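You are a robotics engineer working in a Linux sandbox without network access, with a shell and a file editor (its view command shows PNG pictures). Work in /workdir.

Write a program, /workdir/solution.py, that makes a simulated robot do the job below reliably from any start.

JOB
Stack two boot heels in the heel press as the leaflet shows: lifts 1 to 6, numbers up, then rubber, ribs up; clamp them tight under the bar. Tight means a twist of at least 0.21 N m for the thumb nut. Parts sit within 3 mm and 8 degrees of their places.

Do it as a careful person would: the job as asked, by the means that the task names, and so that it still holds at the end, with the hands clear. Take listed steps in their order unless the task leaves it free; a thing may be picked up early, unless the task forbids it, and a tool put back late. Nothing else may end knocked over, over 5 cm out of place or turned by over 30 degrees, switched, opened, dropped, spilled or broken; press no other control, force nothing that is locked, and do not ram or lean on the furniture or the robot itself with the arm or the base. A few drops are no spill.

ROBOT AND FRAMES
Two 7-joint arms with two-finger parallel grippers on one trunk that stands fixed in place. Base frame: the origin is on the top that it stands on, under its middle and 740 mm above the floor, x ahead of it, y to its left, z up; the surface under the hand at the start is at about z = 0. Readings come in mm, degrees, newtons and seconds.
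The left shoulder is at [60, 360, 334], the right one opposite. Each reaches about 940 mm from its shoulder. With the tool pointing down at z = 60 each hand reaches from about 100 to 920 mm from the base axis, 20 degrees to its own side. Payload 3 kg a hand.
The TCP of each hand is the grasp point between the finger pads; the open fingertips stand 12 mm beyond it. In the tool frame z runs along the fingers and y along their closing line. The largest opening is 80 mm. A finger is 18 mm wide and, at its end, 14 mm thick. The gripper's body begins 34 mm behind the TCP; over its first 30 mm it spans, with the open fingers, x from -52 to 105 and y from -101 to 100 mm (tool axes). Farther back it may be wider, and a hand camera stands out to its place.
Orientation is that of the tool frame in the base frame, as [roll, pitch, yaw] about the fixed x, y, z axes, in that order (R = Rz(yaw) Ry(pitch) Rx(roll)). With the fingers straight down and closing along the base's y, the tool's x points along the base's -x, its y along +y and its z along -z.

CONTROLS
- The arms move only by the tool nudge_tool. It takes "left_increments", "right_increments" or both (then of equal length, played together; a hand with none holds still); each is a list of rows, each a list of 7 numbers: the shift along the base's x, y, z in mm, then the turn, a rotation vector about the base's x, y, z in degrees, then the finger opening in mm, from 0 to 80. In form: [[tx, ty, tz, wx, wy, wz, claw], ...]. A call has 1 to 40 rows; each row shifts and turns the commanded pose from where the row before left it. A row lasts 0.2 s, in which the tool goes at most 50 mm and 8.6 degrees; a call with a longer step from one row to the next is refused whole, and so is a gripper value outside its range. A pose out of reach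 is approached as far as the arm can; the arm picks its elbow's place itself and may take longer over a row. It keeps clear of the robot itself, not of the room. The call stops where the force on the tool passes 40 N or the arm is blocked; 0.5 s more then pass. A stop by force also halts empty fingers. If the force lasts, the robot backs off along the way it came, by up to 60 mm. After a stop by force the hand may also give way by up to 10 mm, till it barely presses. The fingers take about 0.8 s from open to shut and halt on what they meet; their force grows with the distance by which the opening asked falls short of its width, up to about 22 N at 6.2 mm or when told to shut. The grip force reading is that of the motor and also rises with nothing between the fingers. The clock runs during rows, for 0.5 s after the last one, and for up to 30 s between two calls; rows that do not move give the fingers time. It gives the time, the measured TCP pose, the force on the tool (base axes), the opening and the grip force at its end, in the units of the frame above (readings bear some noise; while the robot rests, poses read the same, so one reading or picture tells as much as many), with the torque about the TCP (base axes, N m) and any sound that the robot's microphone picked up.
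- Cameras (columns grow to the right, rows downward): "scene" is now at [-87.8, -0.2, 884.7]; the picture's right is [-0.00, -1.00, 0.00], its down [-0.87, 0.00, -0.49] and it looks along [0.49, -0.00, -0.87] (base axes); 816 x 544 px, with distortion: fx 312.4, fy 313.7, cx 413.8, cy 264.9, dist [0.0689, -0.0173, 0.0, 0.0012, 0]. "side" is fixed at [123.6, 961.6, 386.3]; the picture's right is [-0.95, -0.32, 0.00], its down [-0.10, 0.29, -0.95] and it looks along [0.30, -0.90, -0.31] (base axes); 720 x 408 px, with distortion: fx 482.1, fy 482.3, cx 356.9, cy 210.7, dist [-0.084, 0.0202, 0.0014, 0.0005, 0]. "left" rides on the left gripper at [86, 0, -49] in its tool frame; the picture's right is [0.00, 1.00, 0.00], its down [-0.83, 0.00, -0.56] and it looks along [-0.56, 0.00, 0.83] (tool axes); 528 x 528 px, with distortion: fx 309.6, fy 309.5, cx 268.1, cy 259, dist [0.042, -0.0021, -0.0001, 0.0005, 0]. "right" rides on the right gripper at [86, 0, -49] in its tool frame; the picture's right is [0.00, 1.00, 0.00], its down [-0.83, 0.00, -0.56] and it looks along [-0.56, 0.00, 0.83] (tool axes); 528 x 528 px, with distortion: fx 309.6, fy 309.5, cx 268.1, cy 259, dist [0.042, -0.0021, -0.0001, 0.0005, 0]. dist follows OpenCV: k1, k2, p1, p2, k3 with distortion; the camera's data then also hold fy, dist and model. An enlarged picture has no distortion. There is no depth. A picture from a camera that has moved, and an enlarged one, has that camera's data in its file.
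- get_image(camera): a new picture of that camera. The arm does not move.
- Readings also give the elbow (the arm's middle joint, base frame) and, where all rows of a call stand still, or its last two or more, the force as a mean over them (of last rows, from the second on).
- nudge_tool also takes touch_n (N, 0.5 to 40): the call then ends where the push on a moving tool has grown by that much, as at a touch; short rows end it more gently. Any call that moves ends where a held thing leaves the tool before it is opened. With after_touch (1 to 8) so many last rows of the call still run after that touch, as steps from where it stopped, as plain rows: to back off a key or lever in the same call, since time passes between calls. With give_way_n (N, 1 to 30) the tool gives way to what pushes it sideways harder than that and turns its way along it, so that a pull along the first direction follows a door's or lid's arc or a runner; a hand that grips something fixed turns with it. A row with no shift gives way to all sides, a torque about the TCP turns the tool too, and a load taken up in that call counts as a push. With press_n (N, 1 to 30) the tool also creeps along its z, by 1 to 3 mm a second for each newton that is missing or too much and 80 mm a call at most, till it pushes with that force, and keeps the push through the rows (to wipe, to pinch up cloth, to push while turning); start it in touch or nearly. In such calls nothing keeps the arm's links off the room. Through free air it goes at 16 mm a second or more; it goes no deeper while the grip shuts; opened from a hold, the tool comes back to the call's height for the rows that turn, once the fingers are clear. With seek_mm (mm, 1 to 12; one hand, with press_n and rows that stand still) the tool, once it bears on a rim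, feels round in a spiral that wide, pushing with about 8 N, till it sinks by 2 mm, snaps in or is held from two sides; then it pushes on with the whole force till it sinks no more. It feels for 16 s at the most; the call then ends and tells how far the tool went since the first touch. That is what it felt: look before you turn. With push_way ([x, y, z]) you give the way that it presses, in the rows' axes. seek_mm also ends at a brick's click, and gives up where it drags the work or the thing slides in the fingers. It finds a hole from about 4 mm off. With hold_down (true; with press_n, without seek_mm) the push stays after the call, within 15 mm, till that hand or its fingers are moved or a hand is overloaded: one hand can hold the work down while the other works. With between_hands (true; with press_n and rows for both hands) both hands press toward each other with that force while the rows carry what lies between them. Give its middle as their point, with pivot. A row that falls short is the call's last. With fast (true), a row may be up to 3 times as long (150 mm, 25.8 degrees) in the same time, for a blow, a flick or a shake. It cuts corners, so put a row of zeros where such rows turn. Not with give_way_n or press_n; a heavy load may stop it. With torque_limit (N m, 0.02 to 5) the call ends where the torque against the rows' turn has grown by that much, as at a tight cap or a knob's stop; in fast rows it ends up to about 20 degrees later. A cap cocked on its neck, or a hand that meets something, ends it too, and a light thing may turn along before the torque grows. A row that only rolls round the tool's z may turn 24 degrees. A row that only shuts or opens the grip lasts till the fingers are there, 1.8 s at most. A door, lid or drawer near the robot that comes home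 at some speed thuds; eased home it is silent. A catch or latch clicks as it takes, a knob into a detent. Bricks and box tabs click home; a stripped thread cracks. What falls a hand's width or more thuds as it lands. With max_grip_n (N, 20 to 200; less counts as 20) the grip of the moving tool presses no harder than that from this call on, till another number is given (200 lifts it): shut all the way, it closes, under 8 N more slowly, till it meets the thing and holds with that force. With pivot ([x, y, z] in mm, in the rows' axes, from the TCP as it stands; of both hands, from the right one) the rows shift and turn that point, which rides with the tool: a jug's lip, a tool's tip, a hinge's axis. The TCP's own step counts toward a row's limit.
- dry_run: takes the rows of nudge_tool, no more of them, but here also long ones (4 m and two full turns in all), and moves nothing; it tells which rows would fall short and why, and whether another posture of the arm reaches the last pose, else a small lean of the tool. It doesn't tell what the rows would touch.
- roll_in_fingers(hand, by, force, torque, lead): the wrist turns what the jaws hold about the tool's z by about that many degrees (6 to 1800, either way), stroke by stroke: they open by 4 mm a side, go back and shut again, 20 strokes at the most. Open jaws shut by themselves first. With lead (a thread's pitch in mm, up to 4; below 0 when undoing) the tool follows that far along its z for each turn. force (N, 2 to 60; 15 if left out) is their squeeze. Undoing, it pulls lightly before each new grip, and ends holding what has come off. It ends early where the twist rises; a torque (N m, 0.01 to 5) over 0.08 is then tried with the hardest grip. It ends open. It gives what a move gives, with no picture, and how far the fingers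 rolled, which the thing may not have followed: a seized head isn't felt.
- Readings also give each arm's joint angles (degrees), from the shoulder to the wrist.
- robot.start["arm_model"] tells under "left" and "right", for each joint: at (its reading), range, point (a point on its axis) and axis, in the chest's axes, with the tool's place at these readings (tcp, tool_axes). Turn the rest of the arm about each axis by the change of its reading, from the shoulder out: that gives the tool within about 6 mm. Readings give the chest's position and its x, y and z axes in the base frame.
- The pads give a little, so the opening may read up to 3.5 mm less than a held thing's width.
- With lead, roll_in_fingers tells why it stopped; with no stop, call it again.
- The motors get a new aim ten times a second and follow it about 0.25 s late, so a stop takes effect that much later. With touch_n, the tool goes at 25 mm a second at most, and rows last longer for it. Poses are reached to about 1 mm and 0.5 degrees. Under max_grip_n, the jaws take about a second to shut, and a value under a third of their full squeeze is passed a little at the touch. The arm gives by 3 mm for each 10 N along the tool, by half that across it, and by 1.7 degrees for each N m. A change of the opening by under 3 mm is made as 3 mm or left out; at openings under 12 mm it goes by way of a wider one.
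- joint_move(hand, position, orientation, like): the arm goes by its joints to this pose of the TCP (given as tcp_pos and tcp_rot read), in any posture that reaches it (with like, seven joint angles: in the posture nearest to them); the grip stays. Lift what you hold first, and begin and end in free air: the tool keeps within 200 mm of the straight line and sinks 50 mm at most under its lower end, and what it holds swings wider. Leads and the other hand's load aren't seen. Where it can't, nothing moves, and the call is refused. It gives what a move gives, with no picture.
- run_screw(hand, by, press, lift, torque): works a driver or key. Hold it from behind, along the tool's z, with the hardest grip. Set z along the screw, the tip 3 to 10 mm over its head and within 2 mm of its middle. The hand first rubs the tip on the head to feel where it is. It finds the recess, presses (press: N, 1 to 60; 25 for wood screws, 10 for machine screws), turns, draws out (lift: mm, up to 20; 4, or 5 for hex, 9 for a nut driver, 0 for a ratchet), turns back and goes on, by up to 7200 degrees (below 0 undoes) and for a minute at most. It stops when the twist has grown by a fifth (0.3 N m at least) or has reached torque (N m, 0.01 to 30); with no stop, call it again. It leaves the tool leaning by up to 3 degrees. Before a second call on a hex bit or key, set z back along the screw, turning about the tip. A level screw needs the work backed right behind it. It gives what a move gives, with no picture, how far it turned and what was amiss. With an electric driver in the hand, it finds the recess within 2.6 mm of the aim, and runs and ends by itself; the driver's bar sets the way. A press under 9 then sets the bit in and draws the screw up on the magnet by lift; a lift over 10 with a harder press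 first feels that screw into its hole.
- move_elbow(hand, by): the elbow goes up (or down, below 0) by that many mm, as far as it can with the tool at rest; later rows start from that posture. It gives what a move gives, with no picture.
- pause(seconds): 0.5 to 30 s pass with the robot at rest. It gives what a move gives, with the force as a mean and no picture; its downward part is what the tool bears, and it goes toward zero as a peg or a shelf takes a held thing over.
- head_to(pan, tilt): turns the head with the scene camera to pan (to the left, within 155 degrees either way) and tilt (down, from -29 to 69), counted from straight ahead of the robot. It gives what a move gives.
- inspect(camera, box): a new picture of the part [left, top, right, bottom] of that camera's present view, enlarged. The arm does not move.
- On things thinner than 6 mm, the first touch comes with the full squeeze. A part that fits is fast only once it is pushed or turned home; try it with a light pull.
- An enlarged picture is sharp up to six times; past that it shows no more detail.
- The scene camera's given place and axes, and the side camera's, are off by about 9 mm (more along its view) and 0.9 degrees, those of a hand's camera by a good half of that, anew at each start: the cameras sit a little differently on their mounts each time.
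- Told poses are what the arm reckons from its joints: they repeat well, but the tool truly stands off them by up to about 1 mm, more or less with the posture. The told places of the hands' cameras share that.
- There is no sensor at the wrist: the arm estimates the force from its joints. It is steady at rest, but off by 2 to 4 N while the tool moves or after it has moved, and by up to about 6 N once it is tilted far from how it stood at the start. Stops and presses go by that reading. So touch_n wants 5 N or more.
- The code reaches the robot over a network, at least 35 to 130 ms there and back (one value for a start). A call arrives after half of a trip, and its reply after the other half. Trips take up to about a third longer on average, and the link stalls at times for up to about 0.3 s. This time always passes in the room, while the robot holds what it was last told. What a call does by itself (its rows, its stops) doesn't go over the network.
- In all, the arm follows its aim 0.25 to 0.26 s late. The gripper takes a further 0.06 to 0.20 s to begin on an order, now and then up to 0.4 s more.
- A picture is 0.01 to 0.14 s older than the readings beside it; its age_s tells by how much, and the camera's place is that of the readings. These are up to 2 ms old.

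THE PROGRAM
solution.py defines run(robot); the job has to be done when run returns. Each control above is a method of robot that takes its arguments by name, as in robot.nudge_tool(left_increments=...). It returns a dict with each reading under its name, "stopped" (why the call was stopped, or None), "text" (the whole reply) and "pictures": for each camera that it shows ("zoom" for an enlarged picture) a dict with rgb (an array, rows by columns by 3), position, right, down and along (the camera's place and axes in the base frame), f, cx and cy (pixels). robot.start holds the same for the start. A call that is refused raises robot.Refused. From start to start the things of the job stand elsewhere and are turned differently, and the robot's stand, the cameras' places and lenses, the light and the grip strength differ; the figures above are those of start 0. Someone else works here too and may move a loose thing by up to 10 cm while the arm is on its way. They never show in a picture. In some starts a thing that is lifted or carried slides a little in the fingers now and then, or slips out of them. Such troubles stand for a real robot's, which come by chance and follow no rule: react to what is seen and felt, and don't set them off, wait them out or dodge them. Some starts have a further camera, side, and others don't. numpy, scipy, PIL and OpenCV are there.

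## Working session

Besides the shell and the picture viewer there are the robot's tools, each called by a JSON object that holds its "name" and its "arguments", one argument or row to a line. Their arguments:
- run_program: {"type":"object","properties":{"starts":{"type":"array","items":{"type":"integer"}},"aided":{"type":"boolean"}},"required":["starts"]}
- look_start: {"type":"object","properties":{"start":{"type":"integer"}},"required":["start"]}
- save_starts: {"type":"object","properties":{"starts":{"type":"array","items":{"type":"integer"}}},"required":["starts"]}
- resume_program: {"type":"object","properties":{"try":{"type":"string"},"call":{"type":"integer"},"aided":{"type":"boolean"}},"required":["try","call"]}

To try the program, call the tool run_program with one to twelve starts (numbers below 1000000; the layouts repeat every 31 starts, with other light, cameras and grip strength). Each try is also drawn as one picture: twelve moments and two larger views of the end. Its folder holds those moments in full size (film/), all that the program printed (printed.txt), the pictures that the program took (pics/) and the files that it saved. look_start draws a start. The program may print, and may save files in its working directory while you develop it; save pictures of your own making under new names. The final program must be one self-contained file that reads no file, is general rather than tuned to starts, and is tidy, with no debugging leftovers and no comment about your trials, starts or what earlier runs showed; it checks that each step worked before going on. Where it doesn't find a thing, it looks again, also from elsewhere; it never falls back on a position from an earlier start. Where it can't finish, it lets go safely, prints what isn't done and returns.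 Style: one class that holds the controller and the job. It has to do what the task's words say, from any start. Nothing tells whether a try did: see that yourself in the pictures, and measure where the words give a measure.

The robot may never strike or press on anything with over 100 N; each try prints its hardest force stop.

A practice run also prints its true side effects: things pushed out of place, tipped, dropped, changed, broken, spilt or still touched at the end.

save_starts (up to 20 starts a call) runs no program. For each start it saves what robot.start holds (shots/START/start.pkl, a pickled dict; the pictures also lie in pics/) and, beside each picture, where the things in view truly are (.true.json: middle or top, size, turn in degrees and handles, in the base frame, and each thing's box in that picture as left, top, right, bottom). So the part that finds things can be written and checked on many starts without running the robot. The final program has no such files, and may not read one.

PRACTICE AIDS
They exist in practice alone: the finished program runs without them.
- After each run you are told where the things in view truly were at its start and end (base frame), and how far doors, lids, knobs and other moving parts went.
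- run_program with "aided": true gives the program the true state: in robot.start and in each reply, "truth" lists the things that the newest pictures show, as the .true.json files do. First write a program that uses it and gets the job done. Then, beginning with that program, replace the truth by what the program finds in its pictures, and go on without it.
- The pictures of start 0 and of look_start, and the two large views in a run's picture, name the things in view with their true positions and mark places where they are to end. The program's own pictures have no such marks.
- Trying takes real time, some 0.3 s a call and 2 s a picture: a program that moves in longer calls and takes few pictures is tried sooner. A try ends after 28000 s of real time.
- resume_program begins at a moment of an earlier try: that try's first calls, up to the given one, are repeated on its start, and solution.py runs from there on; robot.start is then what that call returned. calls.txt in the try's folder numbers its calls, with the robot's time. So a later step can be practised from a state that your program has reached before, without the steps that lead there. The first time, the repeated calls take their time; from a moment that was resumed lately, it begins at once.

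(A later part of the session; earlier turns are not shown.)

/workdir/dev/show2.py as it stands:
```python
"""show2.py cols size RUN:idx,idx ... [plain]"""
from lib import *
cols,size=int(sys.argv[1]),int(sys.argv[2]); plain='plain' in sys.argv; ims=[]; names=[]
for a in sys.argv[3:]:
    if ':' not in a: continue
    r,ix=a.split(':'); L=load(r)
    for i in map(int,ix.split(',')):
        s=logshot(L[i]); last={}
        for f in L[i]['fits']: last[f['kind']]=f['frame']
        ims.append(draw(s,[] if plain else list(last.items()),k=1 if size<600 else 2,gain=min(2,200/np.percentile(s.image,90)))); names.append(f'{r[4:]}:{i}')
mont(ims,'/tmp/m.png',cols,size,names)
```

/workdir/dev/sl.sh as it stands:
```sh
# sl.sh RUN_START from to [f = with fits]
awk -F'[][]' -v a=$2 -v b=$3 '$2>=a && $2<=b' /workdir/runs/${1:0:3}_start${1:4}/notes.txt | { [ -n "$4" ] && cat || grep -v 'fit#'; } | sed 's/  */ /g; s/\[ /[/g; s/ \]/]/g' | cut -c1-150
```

{"name": "run_program", "arguments": {
  "starts": [94,99,100,102,109,111,113,114,115,116,118,119]
}}

```text
start 94: the program ran to its end; ended at 1857 s after 1026 calls; force stops 0; side effects: none; picture: runs/046_start94/film.png
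truly, at the start (base frame, mm): heel press middle [263.0, 305.0, 44.0], turned -87.0 degrees; heel lift middle [149.0, 510.0, 4.0], turned -128.0 degrees; heel lift middle [452.0, 33.0, 4.0], turned -69.0 degrees; heel lift middle [156.0, 125.0, 4.0], turned -95.0 degrees; heel lift middle [355.0, 468.0, 4.0], turned -89.0 degrees; heel lift middle [241.0, 98.0, 4.0], turned -61.0 degrees; heel lift middle [411.0, 556.0, 4.0], turned -93.0 degrees; heel lift middle [351.0, 102.0, 4.0], turned -83.0 degrees; heel lift middle [271.0, 476.0, 4.0], turned -71.0 degrees; heel lift middle [494.0, 216.0, 4.0], turned -131.0 degrees; heel lift middle [243.0, 566.0, 4.0], turned -100.0 degrees; heel lift middle [493.0, 467.0, 4.0], turned -88.0 degrees; heel lift middle [452.0, 133.0, 4.0], turned -100.0 degrees; rubber top piece middle [498.0, 365.0, 3.0], turned -93.0 degrees; rubber top piece middle [231.0, 6.0, 3.0], turned -102.0 degrees; clamp bar middle [357.0, 292.0, 6.0], turned -86.0 degrees
truly, at the end (base frame, mm): heel press middle [261.0, 306.0, 44.0], turned -87.0 degrees; heel lift middle [263.0, 348.0, 17.0], turned -87.0 degrees; heel lift middle [268.0, 265.0, 17.0], turned -86.0 degrees; heel lift middle [267.0, 265.0, 24.0], turned -86.0 degrees; heel lift middle [262.0, 348.0, 24.0], turned -86.0 degrees; heel lift middle [265.0, 264.0, 31.0], turned -87.0 degrees; heel lift middle [260.0, 348.0, 31.0], turned -87.0 degrees; heel lift middle [263.0, 264.0, 38.0], turned -87.0 degrees; heel lift middle [258.0, 348.0, 38.0], turned -86.0 degrees; heel lift middle [263.0, 264.0, 45.0], turned -87.0 degrees; heel lift middle [258.0, 347.0, 45.0], turned -86.0 degrees; heel lift middle [256.0, 348.0, 52.0], turned -87.0 degrees; heel lift middle [261.0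, 264.0, 52.0], turned -87.0 degrees; rubber top piece middle [255.0, 348.0, 58.0], turned -87.0 degrees; rubber top piece middle [260.0, 264.0, 58.0], turned -87.0 degrees; clamp bar middle [256.0, 305.0, 67.0], turned 93.0 degrees
Trying again: the nut slipped out of the fingers.
Trying again: the fingers did not close on the nut.
Trying again: the fingers did not close on the nut.
Trying again: neither hand gets at the nut.
Both heels are stacked and clamped.
placed 17
calls 1026 pictures 216 real 2250 cpu 165 MB 432

start 99: the program ran to its end; ended at 1664 s after 909 calls; force stops 0; side effects: none; picture: runs/046_start99/film.png
truly, at the start (base frame, mm): heel press middle [272.0, 312.0, 44.0], turned -86.0 degrees; heel lift middle [140.0, 510.0, 4.0], turned -118.0 degrees; heel lift middle [523.0, 39.0, 4.0], turned -62.0 degrees; heel lift middle [253.0, 110.0, 4.0], turned -118.0 degrees; heel lift middle [345.0, 489.0, 4.0], turned -106.0 degrees; heel lift middle [157.0, 131.0, 4.0], turned -120.0 degrees; heel lift middle [443.0, 578.0, 4.0], turned -119.0 degrees; heel lift middle [339.0, 115.0, 4.0], turned -103.0 degrees; heel lift middle [261.0, 475.0, 4.0], turned -85.0 degrees; heel lift middle [461.0, 220.0, 4.0], turned -97.0 degrees; heel lift middle [295.0, 583.0, 4.0], turned -50.0 degrees; heel lift middle [471.0, 454.0, 4.0], turned -105.0 degrees; heel lift middle [421.0, 82.0, 4.0], turned -68.0 degrees; rubber top piece middle [458.0, 377.0, 3.0], turned -92.0 degrees; rubber top piece middle [262.0, 24.0, 3.0], turned -121.0 degrees; clamp bar middle [376.0, 295.0, 6.0], turned -87.0 degrees
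truly, at the end (base frame, mm): heel press middle [271.0, 312.0, 44.0], turned -87.0 degrees; heel lift middle [275.0, 355.0, 17.0], turned -87.0 degrees; heel lift middle [279.0, 270.0, 17.0], turned -87.0 degrees; heel lift middle [276.0, 270.0, 24.0], turned -87.0 degrees; heel lift middle [272.0, 354.0, 24.0], turned -87.0 degrees; heel lift middle [275.0, 271.0, 31.0], turned -87.0 degrees; heel lift middle [271.0, 355.0, 31.0], turned -87.0 degrees; heel lift middle [273.0, 271.0, 38.0], turned -87.0 degrees; heel lift middle [269.0, 354.0, 38.0], turned -87.0 degrees; heel lift middle [273.0, 270.0, 45.0], turned -87.0 degrees; heel lift middle [268.0, 354.0, 45.0], turned -87.0 degrees; heel lift middle [267.0, 355.0, 52.0], turned -87.0 degrees; heel lift middle [271.0, 271.0, 52.0], turned -88.0 degrees; rubber top piece middle [265.0, 354.0, 58.0], turned -88.0 degrees; rubber top piece middle [270.0, 270.0, 58.0], turned -88.0 degrees; clamp bar middle [266.0, 311.0, 67.0], turned 93.0 degrees
Trying again: the lift 3 does not lie as it did.
Trying again: no clear way for the right arm.
Both heels are stacked and clamped.
placed 17
calls 909 pictures 168 real 2135 cpu 94 MB 269

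start 100: the program ran to its end; ended at 2228 s after 1267 calls; force stops 0; side effects: none; picture: runs/046_start100/film.png
truly, at the start (base frame, mm): heel press middle [239.0, 292.0, 44.0], turned -93.0 degrees; heel lift middle [459.0, 13.0, 4.0], turned -92.0 degrees; heel lift middle [220.0, 115.0, 4.0], turned -105.0 degrees; heel lift middle [352.0, 466.0, 4.0], turned -96.0 degrees; heel lift middle [185.0, 2.0, 4.0], turned -78.0 degrees; heel lift middle [438.0, 602.0, 4.0], turned -100.0 degrees; heel lift middle [319.0, 115.0, 4.0], turned -84.0 degrees; heel lift middle [256.0, 490.0, 4.0], turned -94.0 degrees; heel lift middle [473.0, 191.0, 4.0], turned -99.0 degrees; heel lift middle [340.0, 618.0, 4.0], turned -86.0 degrees; heel lift middle [433.0, 466.0, 4.0], turned -84.0 degrees; heel lift middle [459.0, 107.0, 4.0], turned -88.0 degrees; rubber top piece middle [466.0, 366.0, 3.0], turned -94.0 degrees; rubber top piece middle [371.0, 37.0, 3.0], turned -127.0 degrees; clamp bar middle [346.0, 295.0, 6.0], turned -99.0 degrees; thumb nut middle [438.0, 279.0, 7.0], turned -95.0 degrees
truly, at the end (base frame, mm): heel press middle [237.0, 295.0, 44.0], turned -93.0 degrees; heel lift middle [245.0, 337.0, 17.0], turned -93.0 degrees; heel lift middle [240.0, 253.0, 17.0], turned -94.0 degrees; heel lift middle [238.0, 253.0, 24.0], turned -94.0 degrees; heel lift middle [243.0, 337.0, 24.0], turned -93.0 degrees; heel lift middle [237.0, 253.0, 31.0], turned -94.0 degrees; heel lift middle [242.0, 337.0, 31.0], turned -93.0 degrees; heel lift middle [235.0, 252.0, 38.0], turned -93.0 degrees; heel lift middle [240.0, 337.0, 38.0], turned -93.0 degrees; heel lift middle [233.0, 253.0, 45.0], turned -93.0 degrees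; heel lift middle [239.0, 337.0, 45.0], turned -93.0 degrees; heel lift middle [238.0, 337.0, 52.0], turned -94.0 degrees; heel lift middle [233.0, 253.0, 52.0], turned -93.0 degrees; rubber top piece middle [236.0, 337.0, 58.0], turned -93.0 degrees; rubber top piece middle [231.0, 253.0, 58.0], turned -93.0 degrees; clamp bar middle [232.0, 295.0, 67.0], turned -93.0 degrees
Trying again: the lift 1 slipped out of the fingers.
Both heels are stacked and clamped.
placed 17
calls 1267 pictures 196 real 2891 cpu 124 MB 268

start 102: the program ran to its end; ended at 1640 s after 919 calls; force stops 0; side effects: none; picture: runs/046_start102/film.png
truly, at the start (base frame, mm): heel press middle [257.0, 297.0, 44.0], turned -76.0 degrees; heel lift middle [147.0, 517.0, 4.0], turned -114.0 degrees; heel lift middle [415.0, 35.0, 4.0], turned -115.0 degrees; heel lift middle [125.0, 195.0, 4.0], turned -83.0 degrees; heel lift middle [327.0, 487.0, 4.0], turned -87.0 degrees; heel lift middle [126.0, 37.0, 4.0], turned -65.0 degrees; heel lift middle [476.0, 561.0, 4.0], turned -119.0 degrees; heel lift middle [238.0, 97.0, 4.0], turned -95.0 degrees; heel lift middle [250.0, 501.0, 4.0], turned -83.0 degrees; heel lift middle [461.0, 211.0, 4.0], turned -99.0 degrees; heel lift middle [284.0, 606.0, 4.0], turned -106.0 degrees; heel lift middle [472.0, 461.0, 4.0], turned -93.0 degrees; heel lift middle [440.0, 131.0, 4.0], turned -72.0 degrees; rubber top piece middle [446.0, 352.0, 3.0], turned -99.0 degrees; rubber top piece middle [269.0, 10.0, 3.0], turned -88.0 degrees; clamp bar middle [374.0, 317.0, 6.0], turned -93.0 degrees
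truly, at the end (base frame, mm): heel press middle [255.0, 297.0, 44.0], turned -76.0 degrees; heel lift middle [250.0, 338.0, 17.0], turned -76.0 degrees; heel lift middle [269.0, 257.0, 17.0], turned -76.0 degrees; heel lift middle [268.0, 257.0, 24.0], turned -76.0 degrees; heel lift middle [248.0, 338.0, 24.0], turned -76.0 degrees; heel lift middle [267.0, 257.0, 31.0], turned -76.0 degrees; heel lift middle [247.0, 338.0, 31.0], turned -76.0 degrees; heel lift middle [265.0, 256.0, 38.0], turned -76.0 degrees; heel lift middle [245.0, 337.0, 38.0], turned -76.0 degrees; heel lift middle [264.0, 255.0, 45.0], turned -76.0 degrees; heel lift middle [244.0, 337.0, 45.0], turned -76.0 degrees; heel lift middle [243.0, 337.0, 52.0], turned -76.0 degrees; heel lift middle [263.0, 255.0, 52.0], turned -76.0 degrees; rubber top piece middle [241.0, 337.0, 58.0], turned -76.0 degrees; rubber top piece middle [261.0, 255.0, 58.0], turned -76.0 degrees; clamp bar middle [249.0, 296.0, 67.0], turned 104.0 degrees
Trying again: the lift 2 does not lie as it did.
Both heels are stacked and clamped.
placed 17
calls 919 pictures 162 real 2201 cpu 97 MB 348

start 109: the program ran to its end; ended at 1386 s after 779 calls; force stops 0; side effects: none; picture: runs/046_start109/film.png
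truly, at the start (base frame, mm): heel press middle [257.0, 98.0, 44.0], turned -83.0 degrees; heel lift middle [213.0, 363.0, 4.0], turned -64.0 degrees; heel lift middle [350.0, -252.0, 4.0], turned -68.0 degrees; heel lift middle [161.0, -94.0, 4.0], turned -79.0 degrees; heel lift middle [353.0, 281.0, 4.0], turned -92.0 degrees; heel lift middle [222.0, -174.0, 4.0], turned -102.0 degrees; heel lift middle [434.0, 347.0, 4.0], turned -90.0 degrees; heel lift middle [284.0, -77.0, 4.0], turned -93.0 degrees; heel lift middle [133.0, 224.0, 4.0], turned -110.0 degrees; heel lift middle [464.0, 12.0, 4.0], turned -89.0 degrees; heel lift middle [327.0, 354.0, 4.0], turned -99.0 degrees; heel lift middle [462.0, 254.0, 4.0], turned -122.0 degrees; heel lift middle [445.0, -58.0, 4.0], turned -105.0 degrees; rubber top piece middle [463.0, 176.0, 3.0], turned -93.0 degrees; rubber top piece middle [373.0, -90.0, 3.0], turned -87.0 degrees; clamp bar middle [371.0, 102.0, 6.0], turned -86.0 degrees
truly, at the end (base frame, mm): heel press middle [253.0, 97.0, 44.0], turned -83.0 degrees; heel lift middle [253.0, 139.0, 17.0], turned -83.0 degrees; heel lift middle [264.0, 55.0, 17.0], turned -83.0 degrees; heel lift middle [262.0, 55.0, 24.0], turned -83.0 degrees; heel lift middle [251.0, 138.0, 24.0], turned -83.0 degrees; heel lift middle [260.0, 55.0, 31.0], turned -83.0 degrees; heel lift middle [250.0, 139.0, 31.0], turned -83.0 degrees; heel lift middle [259.0, 55.0, 38.0], turned -83.0 degrees; heel lift middle [249.0, 138.0, 38.0], turned -83.0 degrees; heel lift middle [257.0, 55.0, 45.0], turned -83.0 degrees; heel lift middle [247.0, 138.0, 45.0], turned -83.0 degrees; heel lift middle [246.0, 138.0, 52.0], turned -83.0 degrees; heel lift middle [256.0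, 54.0, 52.0], turned -84.0 degrees; rubber top piece middle [244.0, 138.0, 58.0], turned -82.0 degrees; rubber top piece middle [255.0, 55.0, 58.0], turned -84.0 degrees; clamp bar middle [248.0, 96.0, 67.0], turned -83.0 degrees
Trying again: the lift 1 or the press has shifted.
Both heels are stacked and clamped.
placed 17
calls 779 pictures 166 real 1939 cpu 90 MB 272

start 111: the program ran to its end; ended at 1704 s after 1014 calls; force stops 0; side effects: none; picture: runs/046_start111/film.png
truly, at the start (base frame, mm): heel press middle [223.0, 91.0, 44.0], turned -93.0 degrees; heel lift middle [245.0, 374.0, 4.0], turned -76.0 degrees; heel lift middle [463.0, -208.0, 4.0], turned -69.0 degrees; heel lift middle [247.0, -90.0, 4.0], turned -81.0 degrees; heel lift middle [334.0, 285.0, 4.0], turned -98.0 degrees; heel lift middle [229.0, -199.0, 4.0], turned -89.0 degrees; heel lift middle [461.0, 365.0, 4.0], turned -88.0 degrees; heel lift middle [334.0, -47.0, 4.0], turned -98.0 degrees; heel lift middle [212.0, 264.0, 4.0], turned -72.0 degrees; heel lift middle [423.0, 9.0, 4.0], turned -111.0 degrees; heel lift middle [376.0, 367.0, 4.0], turned -109.0 degrees; heel lift middle [486.0, 284.0, 4.0], turned -55.0 degrees; heel lift middle [438.0, -88.0, 4.0], turned -95.0 degrees; rubber top piece middle [474.0, 184.0, 3.0], turned -67.0 degrees; rubber top piece middle [381.0, -201.0, 3.0], turned -73.0 degrees; clamp bar middle [344.0, 115.0, 6.0], turned -94.0 degrees
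truly, at the end (base frame, mm): heel press middle [219.0, 92.0, 44.0], turned -92.0 degrees; heel lift middle [226.0, 134.0, 17.0], turned -91.0 degrees; heel lift middle [224.0, 50.0, 17.0], turned -92.0 degrees; heel lift middle [221.0, 50.0, 24.0], turned -91.0 degrees; heel lift middle [224.0, 134.0, 24.0], turned -91.0 degrees; heel lift middle [220.0, 50.0, 31.0], turned -92.0 degrees; heel lift middle [223.0, 134.0, 31.0], turned -91.0 degrees; heel lift middle [219.0, 49.0, 38.0], turned -92.0 degrees; heel lift middle [221.0, 134.0, 38.0], turned -91.0 degrees; heel lift middle [217.0, 51.0, 45.0], turned -91.0 degrees; heel lift middle [220.0, 135.0, 45.0], turned -92.0 degrees; heel lift middle [218.0, 134.0, 52.0], turned -91.0 degrees; heel lift middle [216.0, 51.0, 52.0], turned -91.0 degrees; rubber top piece middle [216.0, 134.0, 58.0], turned -92.0 degrees; rubber top piece middle [214.0, 50.0, 58.0], turned -92.0 degrees; clamp bar middle [214.0, 93.0, 67.0], turned -92.0 degrees
Both heels are stacked and clamped.
placed 17
calls 1014 pictures 172 real 2435 cpu 100 MB 245

start 113: the program ran to its end; ended at 1505 s after 806 calls; force stops 0; side effects: none; picture: runs/046_start113/film.png
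truly, at the start (base frame, mm): heel press middle [245.0, 299.0, 44.0], turned -97.0 degrees; heel lift middle [135.0, 531.0, 4.0], turned -105.0 degrees; heel lift middle [466.0, 21.0, 4.0], turned -54.0 degrees; heel lift middle [177.0, 120.0, 4.0], turned -80.0 degrees; heel lift middle [328.0, 496.0, 4.0], turned -87.0 degrees; heel lift middle [192.0, 40.0, 4.0], turned -99.0 degrees; heel lift middle [507.0, 503.0, 4.0], turned -89.0 degrees; heel lift middle [357.0, 100.0, 4.0], turned -89.0 degrees; heel lift middle [249.0, 472.0, 4.0], turned -93.0 degrees; heel lift middle [449.0, 235.0, 4.0], turned -100.0 degrees; heel lift middle [256.0, 587.0, 4.0], turned -52.0 degrees; heel lift middle [414.0, 494.0, 4.0], turned -85.0 degrees; heel lift middle [440.0, 131.0, 4.0], turned -78.0 degrees; rubber top piece middle [440.0, 389.0, 3.0], turned -111.0 degrees; rubber top piece middle [341.0, 9.0, 3.0], turned -75.0 degrees; clamp bar middle [355.0, 308.0, 6.0], turned -95.0 degrees
truly, at the end (base frame, mm): heel press middle [244.0, 299.0, 44.0], turned -97.0 degrees; heel lift middle [254.0, 340.0, 17.0], turned -98.0 degrees; heel lift middle [244.0, 258.0, 17.0], turned -98.0 degrees; heel lift middle [243.0, 257.0, 24.0], turned -97.0 degrees; heel lift middle [253.0, 341.0, 24.0], turned -98.0 degrees; heel lift middle [242.0, 258.0, 31.0], turned -97.0 degrees; heel lift middle [251.0, 341.0, 31.0], turned -98.0 degrees; heel lift middle [240.0, 258.0, 38.0], turned -98.0 degrees; heel lift middle [250.0, 341.0, 38.0], turned -98.0 degrees; heel lift middle [238.0, 258.0, 45.0], turned -98.0 degrees; heel lift middle [249.0, 341.0, 45.0], turned -97.0 degrees; heel lift middle [247.0, 341.0, 52.0], turned -97.0 degrees; heel lift middle [236.0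, 258.0, 52.0], turned -98.0 degrees; rubber top piece middle [245.0, 342.0, 59.0], turned -97.0 degrees; rubber top piece middle [235.0, 258.0, 59.0], turned -98.0 degrees; clamp bar middle [239.0, 301.0, 69.0], turned 83.0 degrees
Trying again: the lift 1 does not lie as it did.
Trying again: no clear way for the right arm.
Both heels are stacked and clamped.
placed 17
calls 806 pictures 164 real 1674 cpu 111 MB 352

start 114: the program ran to its end; ended at 1555 s after 866 calls; force stops 0; side effects: none; picture: runs/046_start114/film.png
truly, at the start (base frame, mm): heel press middle [255.0, 289.0, 44.0], turned -89.0 degrees; heel lift middle [159.0, 515.0, 4.0], turned -130.0 degrees; heel lift middle [453.0, -16.0, 4.0], turned -101.0 degrees; heel lift middle [156.0, 173.0, 4.0], turned -85.0 degrees; heel lift middle [356.0, 476.0, 4.0], turned -98.0 degrees; heel lift middle [246.0, 43.0, 4.0], turned -125.0 degrees; heel lift middle [432.0, 598.0, 4.0], turned -68.0 degrees; heel lift middle [333.0, 107.0, 4.0], turned -72.0 degrees; heel lift middle [261.0, 477.0, 4.0], turned -101.0 degrees; heel lift middle [444.0, 235.0, 4.0], turned -78.0 degrees; heel lift middle [337.0, 569.0, 4.0], turned -89.0 degrees; heel lift middle [453.0, 465.0, 4.0], turned -90.0 degrees; heel lift middle [448.0, 161.0, 4.0], turned -113.0 degrees; rubber top piece middle [481.0, 392.0, 3.0], turned -72.0 degrees; rubber top piece middle [331.0, 9.0, 3.0], turned -73.0 degrees; clamp bar middle [375.0, 282.0, 6.0], turned -89.0 degrees
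truly, at the end (base frame, mm): heel press middle [257.0, 288.0, 44.0], turned -90.0 degrees; heel lift middle [262.0, 330.0, 17.0], turned -90.0 degrees; heel lift middle [262.0, 246.0, 17.0], turned -90.0 degrees; heel lift middle [260.0, 246.0, 24.0], turned -90.0 degrees; heel lift middle [261.0, 330.0, 24.0], turned -90.0 degrees; heel lift middle [258.0, 246.0, 31.0], turned -90.0 degrees; heel lift middle [259.0, 330.0, 31.0], turned -90.0 degrees; heel lift middle [257.0, 246.0, 38.0], turned -90.0 degrees; heel lift middle [258.0, 331.0, 38.0], turned -90.0 degrees; heel lift middle [255.0, 246.0, 45.0], turned -90.0 degrees; heel lift middle [256.0, 330.0, 45.0], turned -90.0 degrees; heel lift middle [254.0, 330.0, 52.0], turned -90.0 degrees; heel lift middle [254.0, 246.0, 52.0], turned -90.0 degrees; rubber top piece middle [253.0, 330.0, 58.0], turned -91.0 degrees; rubber top piece middle [253.0, 246.0, 58.0], turned -90.0 degrees; clamp bar middle [252.0, 288.0, 67.0], turned 90.0 degrees
Trying again: the lift 1 does not lie as it did.
Both heels are stacked and clamped.
placed 17
calls 866 pictures 161 real 1992 cpu 91 MB 276

start 115: the program ran to its end; ended at 1437 s after 796 calls; force stops 0; side effects: none; picture: runs/046_start115/film.png
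truly, at the start (base frame, mm): heel press middle [247.0, 200.0, 44.0], turned -91.0 degrees; heel lift middle [148.0, 460.0, 4.0], turned -98.0 degrees; heel lift middle [485.0, -67.0, 4.0], turned -81.0 degrees; heel lift middle [177.0, 18.0, 4.0], turned -92.0 degrees; heel lift middle [331.0, 398.0, 4.0], turned -102.0 degrees; heel lift middle [197.0, -86.0, 4.0], turned -88.0 degrees; heel lift middle [465.0, 493.0, 4.0], turned -128.0 degrees; heel lift middle [331.0, 18.0, 4.0], turned -106.0 degrees; heel lift middle [239.0, 388.0, 4.0], turned -91.0 degrees; heel lift middle [431.0, 99.0, 4.0], turned -82.0 degrees; heel lift middle [285.0, 508.0, 4.0], turned -108.0 degrees; heel lift middle [467.0, 361.0, 4.0], turned -68.0 degrees; heel lift middle [422.0, 9.0, 4.0], turned -97.0 degrees; rubber top piece middle [433.0, 286.0, 3.0], turned -82.0 degrees; rubber top piece middle [317.0, -92.0, 3.0], turned -125.0 degrees; clamp bar middle [361.0, 190.0, 6.0], turned -88.0 degrees
truly, at the end (base frame, mm): heel press middle [247.0, 200.0, 44.0], turned -92.0 degrees; heel lift middle [253.0, 242.0, 17.0], turned -92.0 degrees; heel lift middle [250.0, 158.0, 17.0], turned -92.0 degrees; heel lift middle [249.0, 157.0, 24.0], turned -92.0 degrees; heel lift middle [252.0, 242.0, 24.0], turned -92.0 degrees; heel lift middle [247.0, 158.0, 31.0], turned -92.0 degrees; heel lift middle [250.0, 242.0, 31.0], turned -92.0 degrees; heel lift middle [246.0, 158.0, 38.0], turned -92.0 degrees; heel lift middle [248.0, 242.0, 38.0], turned -92.0 degrees; heel lift middle [244.0, 158.0, 45.0], turned -92.0 degrees; heel lift middle [247.0, 242.0, 45.0], turned -92.0 degrees; heel lift middle [246.0, 242.0, 52.0], turned -92.0 degrees; heel lift middle [242.0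, 159.0, 52.0], turned -92.0 degrees; rubber top piece middle [244.0, 241.0, 58.0], turned -92.0 degrees; rubber top piece middle [241.0, 158.0, 58.0], turned -91.0 degrees; clamp bar middle [241.0, 200.0, 67.0], turned -92.0 degrees
Both heels are stacked and clamped.
placed 17
calls 796 pictures 149 real 1968 cpu 78 MB 267

start 116: the program ran to its end; ended at 1803 s after 1044 calls; force stops 0; side effects: none; picture: runs/046_start116/film.png
truly, at the start (base frame, mm): heel press middle [227.0, 115.0, 44.0], turned -93.0 degrees; heel lift middle [229.0, 368.0, 4.0], turned -110.0 degrees; heel lift middle [408.0, -237.0, 4.0], turned -85.0 degrees; heel lift middle [196.0, -66.0, 4.0], turned -59.0 degrees; heel lift middle [337.0, 291.0, 4.0], turned -121.0 degrees; heel lift middle [127.0, -174.0, 4.0], turned -66.0 degrees; heel lift middle [483.0, 383.0, 4.0], turned -111.0 degrees; heel lift middle [326.0, -71.0, 4.0], turned -76.0 degrees; heel lift middle [235.0, 279.0, 4.0], turned -91.0 degrees; heel lift middle [478.0, 5.0, 4.0], turned -113.0 degrees; heel lift middle [338.0, 418.0, 4.0], turned -81.0 degrees; heel lift middle [442.0, 266.0, 4.0], turned -59.0 degrees; heel lift middle [403.0, -155.0, 4.0], turned -108.0 degrees; rubber top piece middle [476.0, 192.0, 3.0], turned -101.0 degrees; rubber top piece middle [228.0, -205.0, 3.0], turned -87.0 degrees; clamp bar middle [371.0, 91.0, 6.0], turned -95.0 degrees
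truly, at the end (base frame, mm): heel press middle [225.0, 116.0, 44.0], turned -91.0 degrees; heel lift middle [230.0, 158.0, 17.0], turned -90.0 degrees; heel lift middle [230.0, 75.0, 17.0], turned -90.0 degrees; heel lift middle [228.0, 74.0, 24.0], turned -90.0 degrees; heel lift middle [228.0, 159.0, 24.0], turned -90.0 degrees; heel lift middle [226.0, 74.0, 31.0], turned -91.0 degrees; heel lift middle [227.0, 158.0, 31.0], turned -90.0 degrees; heel lift middle [224.0, 74.0, 38.0], turned -91.0 degrees; heel lift middle [225.0, 159.0, 38.0], turned -91.0 degrees; heel lift middle [224.0, 74.0, 45.0], turned -90.0 degrees; heel lift middle [224.0, 158.0, 45.0], turned -90.0 degrees; heel lift middle [223.0, 159.0, 52.0], turned -90.0 degrees; heel lift middle [222.0, 74.0, 52.0], turned -90.0 degrees; rubber top piece middle [221.0, 159.0, 58.0], turned -90.0 degrees; rubber top piece middle [221.0, 74.0, 58.0], turned -90.0 degrees; clamp bar middle [220.0, 116.0, 67.0], turned -91.0 degrees
Both heels are stacked and clamped.
placed 17
calls 1044 pictures 169 real 2522 cpu 104 MB 245

start 118: the program ran to its end; ended at 1292 s after 725 calls; force stops 0; side effects: none; picture: runs/046_start118/film.png
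truly, at the start (base frame, mm): heel press middle [243.0, 117.0, 44.0], turned -92.0 degrees; heel lift middle [228.0, 409.0, 4.0], turned -76.0 degrees; heel lift middle [419.0, -221.0, 4.0], turned -63.0 degrees; heel lift middle [177.0, -81.0, 4.0], turned -128.0 degrees; heel lift middle [353.0, 274.0, 4.0], turned -94.0 degrees; heel lift middle [153.0, -199.0, 4.0], turned -101.0 degrees; heel lift middle [450.0, 396.0, 4.0], turned -61.0 degrees; heel lift middle [356.0, -80.0, 4.0], turned -94.0 degrees; heel lift middle [135.0, 152.0, 4.0], turned -87.0 degrees; heel lift middle [445.0, 20.0, 4.0], turned -111.0 degrees; heel lift middle [274.0, 302.0, 4.0], turned -73.0 degrees; heel lift middle [462.0, 307.0, 4.0], turned -65.0 degrees; heel lift middle [490.0, -79.0, 4.0], turned -105.0 degrees; rubber top piece middle [456.0, 186.0, 3.0], turned -86.0 degrees; rubber top piece middle [287.0, -91.0, 3.0], turned -100.0 degrees; clamp bar middle [360.0, 104.0, 6.0], turned -86.0 degrees
truly, at the end (base frame, mm): heel press middle [245.0, 117.0, 44.0], turned -92.0 degrees; heel lift middle [252.0, 160.0, 17.0], turned -92.0 degrees; heel lift middle [249.0, 75.0, 17.0], turned -92.0 degrees; heel lift middle [246.0, 75.0, 24.0], turned -92.0 degrees; heel lift middle [250.0, 160.0, 24.0], turned -92.0 degrees; heel lift middle [246.0, 75.0, 31.0], turned -92.0 degrees; heel lift middle [248.0, 160.0, 31.0], turned -92.0 degrees; heel lift middle [243.0, 76.0, 38.0], turned -92.0 degrees; heel lift middle [247.0, 159.0, 38.0], turned -92.0 degrees; heel lift middle [243.0, 76.0, 45.0], turned -92.0 degrees; heel lift middle [246.0, 160.0, 45.0], turned -92.0 degrees; heel lift middle [244.0, 160.0, 52.0], turned -92.0 degrees; heel lift middle [241.0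, 76.0, 52.0], turned -92.0 degrees; rubber top piece middle [242.0, 160.0, 58.0], turned -92.0 degrees; rubber top piece middle [239.0, 76.0, 58.0], turned -92.0 degrees; clamp bar middle [240.0, 118.0, 67.0], turned -92.0 degrees
Both heels are stacked and clamped.
placed 17
calls 725 pictures 142 real 1753 cpu 68 MB 246

start 119: the program ran to its end; ended at 1642 s after 965 calls; force stops 0; side effects: none; picture: runs/046_start119/film.png
truly, at the start (base frame, mm): heel press middle [240.0, 107.0, 44.0], turned -80.0 degrees; heel lift middle [209.0, 376.0, 4.0], turned -116.0 degrees; heel lift middle [529.0, -99.0, 4.0], turned -78.0 degrees; heel lift middle [157.0, -79.0, 4.0], turned -76.0 degrees; heel lift middle [345.0, 286.0, 4.0], turned -93.0 degrees; heel lift middle [118.0, -174.0, 4.0], turned -114.0 degrees; heel lift middle [485.0, 395.0, 4.0], turned -83.0 degrees; heel lift middle [251.0, -124.0, 4.0], turned -114.0 degrees; heel lift middle [206.0, 286.0, 4.0], turned -81.0 degrees; heel lift middle [490.0, 32.0, 4.0], turned -94.0 degrees; heel lift middle [388.0, 365.0, 4.0], turned -89.0 degrees; heel lift middle [458.0, 288.0, 4.0], turned -116.0 degrees; heel lift middle [365.0, -80.0, 4.0], turned -107.0 degrees; rubber top piece middle [449.0, 178.0, 3.0], turned -92.0 degrees; rubber top piece middle [433.0, -184.0, 3.0], turned -129.0 degrees; clamp bar middle [360.0, 104.0, 6.0], turned -89.0 degrees
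truly, at the end (base frame, mm): heel press middle [240.0, 107.0, 44.0], turned -80.0 degrees; heel lift middle [237.0, 149.0, 17.0], turned -80.0 degrees; heel lift middle [253.0, 67.0, 17.0], turned -81.0 degrees; heel lift middle [251.0, 67.0, 24.0], turned -79.0 degrees; heel lift middle [236.0, 149.0, 24.0], turned -80.0 degrees; heel lift middle [249.0, 66.0, 31.0], turned -80.0 degrees; heel lift middle [235.0, 149.0, 31.0], turned -80.0 degrees; heel lift middle [248.0, 66.0, 38.0], turned -80.0 degrees; heel lift middle [233.0, 149.0, 38.0], turned -80.0 degrees; heel lift middle [247.0, 66.0, 45.0], turned -79.0 degrees; heel lift middle [231.0, 149.0, 45.0], turned -79.0 degrees; heel lift middle [230.0, 149.0, 52.0], turned -79.0 degrees; heel lift middle [245.0, 66.0, 52.0], turned -80.0 degrees; rubber top piece middle [229.0, 148.0, 58.0], turned -79.0 degrees; rubber top piece middle [244.0, 65.0, 58.0], turned -80.0 degrees; clamp bar middle [235.0, 107.0, 67.0], turned -80.0 degrees
Trying again: the lift 1 slipped out of the fingers.
Both heels are stacked and clamped.
placed 17
calls 965 pictures 191 real 2250 cpu 152 MB 350
```

```bash
cd /workdir/runs; grep -E "plan (bar|nut)|thread|seated (bar|nut|rub)|TROUBLE|strokes|twist|\] nut" 046_start113/notes.txt | sed -n '/seated rubber/,$p' | cut -c1-110 | awk '/twist/{printf "%s/%s/%s ", $4,$5,$6; next} /\] nut/{printf "N(%s) ", $0; next} {print "\n"$0}' | cut -c1-1500
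```

```text
[439] seated rubber [-0.08  0.3  -0.14] 0.97 1.00

[472] thread [0.01 0.51 0.79] 0.97 0.00

[475] seated rubber [-0.04  0.42 -0.08] 0.97 1.00

[475] plan bar 0 [355.09 308.22] left 1.64 0 slide [372.  23.] [ 0. 20.  0.] [103.   0.]

[488] plan bar 0 [380.23 125.62] right 9.72 0 direct [235. 268.] [ 0. 20.  0.] [32.  0.]

[507] thread [0.21 0.04 1.67] 0.99 0.00

[510] seated bar [ 0.75 -0.08  0.4 ] 0.96 0.29

[510] plan nut 1 [422.52 308.08] right 0.00 0 direct [226. 203.] [0. 0. 0.] [0. 0.]

[525] thread [-0.19 -0.32 15.67] 0.82 0.00

[531] thread [-1.3  -0.35  7.43] 0.90 0.00

[534] seated nut [ 0.92  0.22 -1.34] 0.90 1.00

[534] plan nut -1 [482.92 315.5 ] right 2.17 2 direct [252. 400.] [ 0. 15.  0.] [0. 0.]

[552] TROUBLE no clear way for the right arm

[573] plan nut -1 [485.93 315.72] right 2.74 2 direct [253. 399.] [ 0. 15.  0.] [0. 0.]

[591] thread [-0.14 -0.29 15.85] 0.95 0.00

[597] thread [-0.53 -0.89  7.65] 0.97 0.00

[600] seated nut [ 1.38 -0.42 -0.74] 0.97 1.00

[605] strokes 1 right 2.00 120 120 [0. 0. 0.]
N([606] nut [ 0.31 -0.11  0.14] 8.00) N([609] nut [0.86 0.1  0.09] 8.00) 120/-0.02/7.58 120/-0.11/7.17 120/0.03/6.75 120/-0.02/6.33 N([626] nut [-1.2  -0.21 -0.07] 6.33) 120/-0.02/5.92 120/-0.01/5.50 120/0.00/5.08 120/-0.03/4.67 N([643] nut [ 0.06 -0.26 -0.22] 4.67) 120/0.10/4.25 120/0.03/3.83 120/-0.01/3.42 120/0.01/3.00 N([660] nut [-0.04  0.24  0.  ] 3.00) 120/0.12/2.58 120/0.39/2.17 120/0.41/1.75 
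[679] strokes -1 left 8.63 100 100 [ 0. 42.  0.]
N([680] nut [ 4.16 -0.58 -0.23] 8.00) N([683] nut [ 0.04  0.42 -0.22] 8.00) 100/-0.04/7.65 100/-0.09/7.31 100/0.06/6.96 100/-0.02/6.61 N([700] nut [ 0.49 -0.82 -0.27] 6.61) 100/0.00/6.26 100/-0.07/5.92 100/0.01/5.57 100/0.02/5.22 N([717] nut [ 0.04  0.06 -0.26] 5.22) 100/0.04/4.87 100/0.06/4.53 100/0.02/4.18 100/-0.05/3.83 N([734] nut [ 0.11 -0.14 -0.16] 3.83) 100/-0.03/3.49 100/0.00/3.14 100/-0.03/2.79 100/0.03/2.44 N([751] nut [-0.37 -0.12 -0.3 ] 2.44) 100/0.37/2.10 100/0.39/1.75 
[766] strokes 1 right 2.30 120 120 [0. 0. 0.]
N([767] nut [1.84 0.43 0.25] 1.75) 120/0.16/1.33 N([774] nut [-0.07  0.73  0.49] 1.33) 38/-0.16/1.20 44/0.41/1.05 44/0.34/0.90 
[793] strokes -1 left 8.59 100 100 [ 0. 42.  0.]
N([794] nut [ 2.88 -0.59  0.08] 1.75) 100/0.43/1.40 44/0.44/1.25 
```

View /workdir/runs/046_start113/film.png

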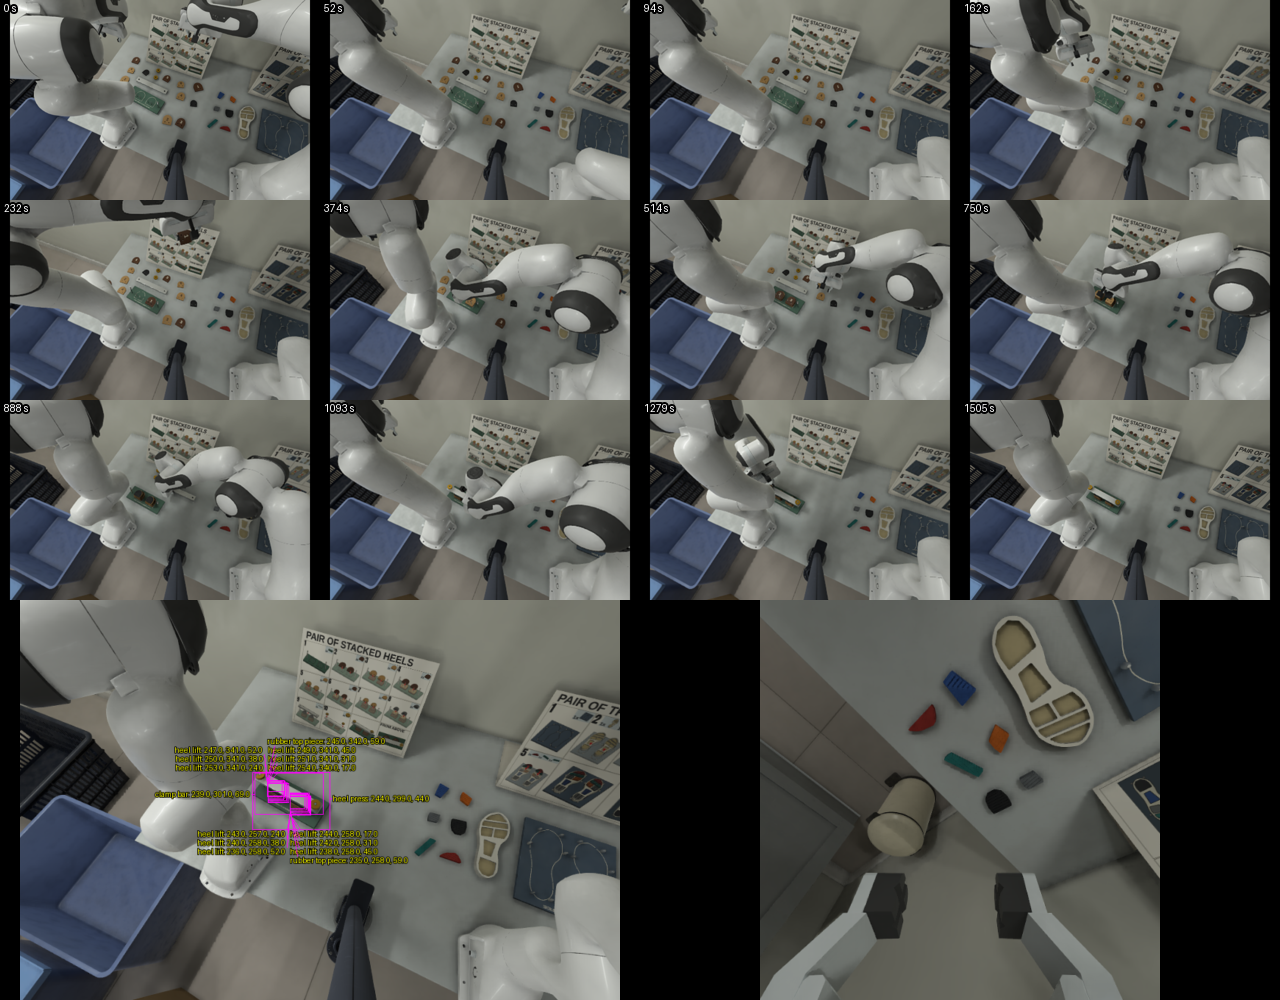

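```bash
cd /workdir/dev; bash sl.sh 046_113 498 511 f | cut -c1-190; grep -n "fit#" ../runs/046_start113/notes.txt | tail -8 | cut -c1-150
```

```text
[498] nudge r t892 [384.1 157.9 135.1] q [58 35 2 96 -10 68 -19] F [0. -0.1 -4.] w 33.80 
[499] joint r t894 [378.4 160.4 166.5] q [51 26 7 107 0 54 -70] [-2. 0. 2. 0. -1. -0. 1.] F [-1.8 -0.3 -4.5] w 33.80 
[500] joint r t897 [234.7 268.1 133.1] q [64 28 10 119 -4 13 -186] [-3. 0. 3. 0. -4. -0. 3.] F [0.7 -2.6 -1.8] w 33.80 
[501] nudge r t898 [234.5 268.1 133.2] q [64 28 10 119 -5 13 -186] F [0.7 -2.5 -1.7] w 33.80 
[502] fit#117 bar at [239. 299.7 117.1] d [-0. 0.2 -0.2 -0. 0. -0.1] seen 0.54 match 1.00 holes 0.00
[502] fit#117 bar at [239. 299.7 117.] d [-0. 0. -0.1 0. 0. -0.] seen 0.54 match 0.98 holes 0.00
[502] fit#117 bar at [239.6 304.8 116.8] d [0. 0.2 1.9 -0.2 -0. -0.1] seen 0.54 match 0.98 holes 0.00
[502] fit#117 press at [244.9 299.4 0.] d [-0. 0.1 0. 0. 0. -0.2] seen 0.18 match 0.91 holes 0.00
[503] nudge r t900 [234.5 268.2 115.2] q [64 30 9 119 -6 12 -186] F [-0.3 -1.3 -1.4] w 33.80 
[504] fit#118 bar at [238.9 299.7 99.] d [0. -0. -0. 0. 0. -0.1] seen 0.54 match 1.00 holes 0.00
[504] fit#118 bar at [238.9 299.7 99.] d [0. -0. -0. 0. 0. -0.] seen 0.54 match 1.00 holes 0.00
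[504] fit#118 bar at [239.6 304.8 98.8] d [0. -0. 2.1 -0.2 -0.1 -0.1] seen 0.54 match 1.00 holes 0.00
[504] fit#118 press at [244.9 299.4 0.] d [-0. 0. 0. -0. 0. -0.] seen 0.15 match 0.94 holes 0.00
[505] nudge r t901 [234.6 268.4 109.3] q [65 31 9 118 -6 11 -186] F [-0.2 -0.3 -0.8] w 33.80 
[506] nudge r t906 [234.5 268.4 78.8] q [65 35 8 117 -7 8 -184] F [0.9 -0.2 5.4] w 33.80 
[507] fit#119 bar at [238.9 300. 62.9] d [0. -0. 0.3 -0. 0. 0.] seen 0.54 match 0.99 holes 0.00
[507] thread [0.21 0.04 1.67] 0.99 0.00
[508] nudge r t907 [234.7 268.6 76.4] q [65 36 8 117 -7 8 -184] F [0.2 0.3 2.4] w 40.80 
[509] nudge r t909 [234.8 268.4 134.9] q [64 28 10 119 -5 14 -186] F [-0.6 -0.5 -0.6] w 40.80 
[510] fit#120 press at [244.5 299.4 0.] d [0.1 -0.3 0. 0. -0. 0.2] seen 0.40 match 0.93 holes 0.00
[510] fit#120 bar at [238.3 298.4 61.] d [1.9 -0.4 0. -0. -0. 0.1] seen 0.86 match 0.93 holes 0.35
[510] fit#120 bar at [238.4 299.4 61.4] d [0.7 -0.1 0.4 -0.1 -0.3 -0.1] seen 0.86 match 0.96 holes 0.29
[510] seated bar [0.75 -0.08 0.4] 0.96 0.29
[510] checkpoint 15
[510] plan nut 1 [422.52 308.08] right 0.00 0 direct [226. 203.] [0. 0. 0.] [0. 0.]
[511] joint r t912 [422.8 308.2 133.] q [58 52 4 68 -4 60 -177] [-3. 0. 4. -0. -4. 0. 2.] F [-0.1 0.6 0.5] w 40.80 
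1242:[751]   fit#158 nut at [250.4 397.1  75.1] d [-0.4 -0.1 -0.3  0.  -0.  -0. ] seen 1.00 match 0.93 holes 1.00
1259:[765]   fit#159 press at [245.3 299.3   0. ] d [-0.5  1.9  0.  -0.  -0.   0.3] seen 0.29 match 0.88 holes 0.00
1260:[765]   fit#159 bar at [239.1 302.3  61. ] d [-2.6  1.3 -0.  -0.  -0.   0.1] seen 0.74 match 0.84 holes 0.27
1262:[767]   fit#160 nut at [226.4 203.3  75. ] d [-0.2  0.4  0.2 -0.   0.   0. ] seen 1.00 match 0.92 holes 1.00
1271:[774]   fit#161 nut at [227.2 203.3  74.8] d [-0.1 -0.3  0.5  0.  -0.   0. ] seen 1.00 match 0.90 holes 1.00
1293:[792]   fit#162 press at [244.2 299.2   0. ] d [ 0.7 -1.6 -0.  -0.   0.   0.2] seen 0.40 match 0.91 holes 0.00
1294:[792]   fit#162 bar at [239. 303.  61.] d [-2.4 -1.3  0.   0.   0.   0. ] seen 0.94 match 0.93 holes 0.65
1296:[794]   fit#163 nut at [250.8 397.4  74.8] d [-0.1  0.4  0.1 -0.   0.  -0. ] seen 1.00 match 0.97 holes 1.00
```

```bash
cd /workdir/dev; python3 show2.py 3 430 046_113:118,119,120,159,162,163 plain
```

```text
0
```

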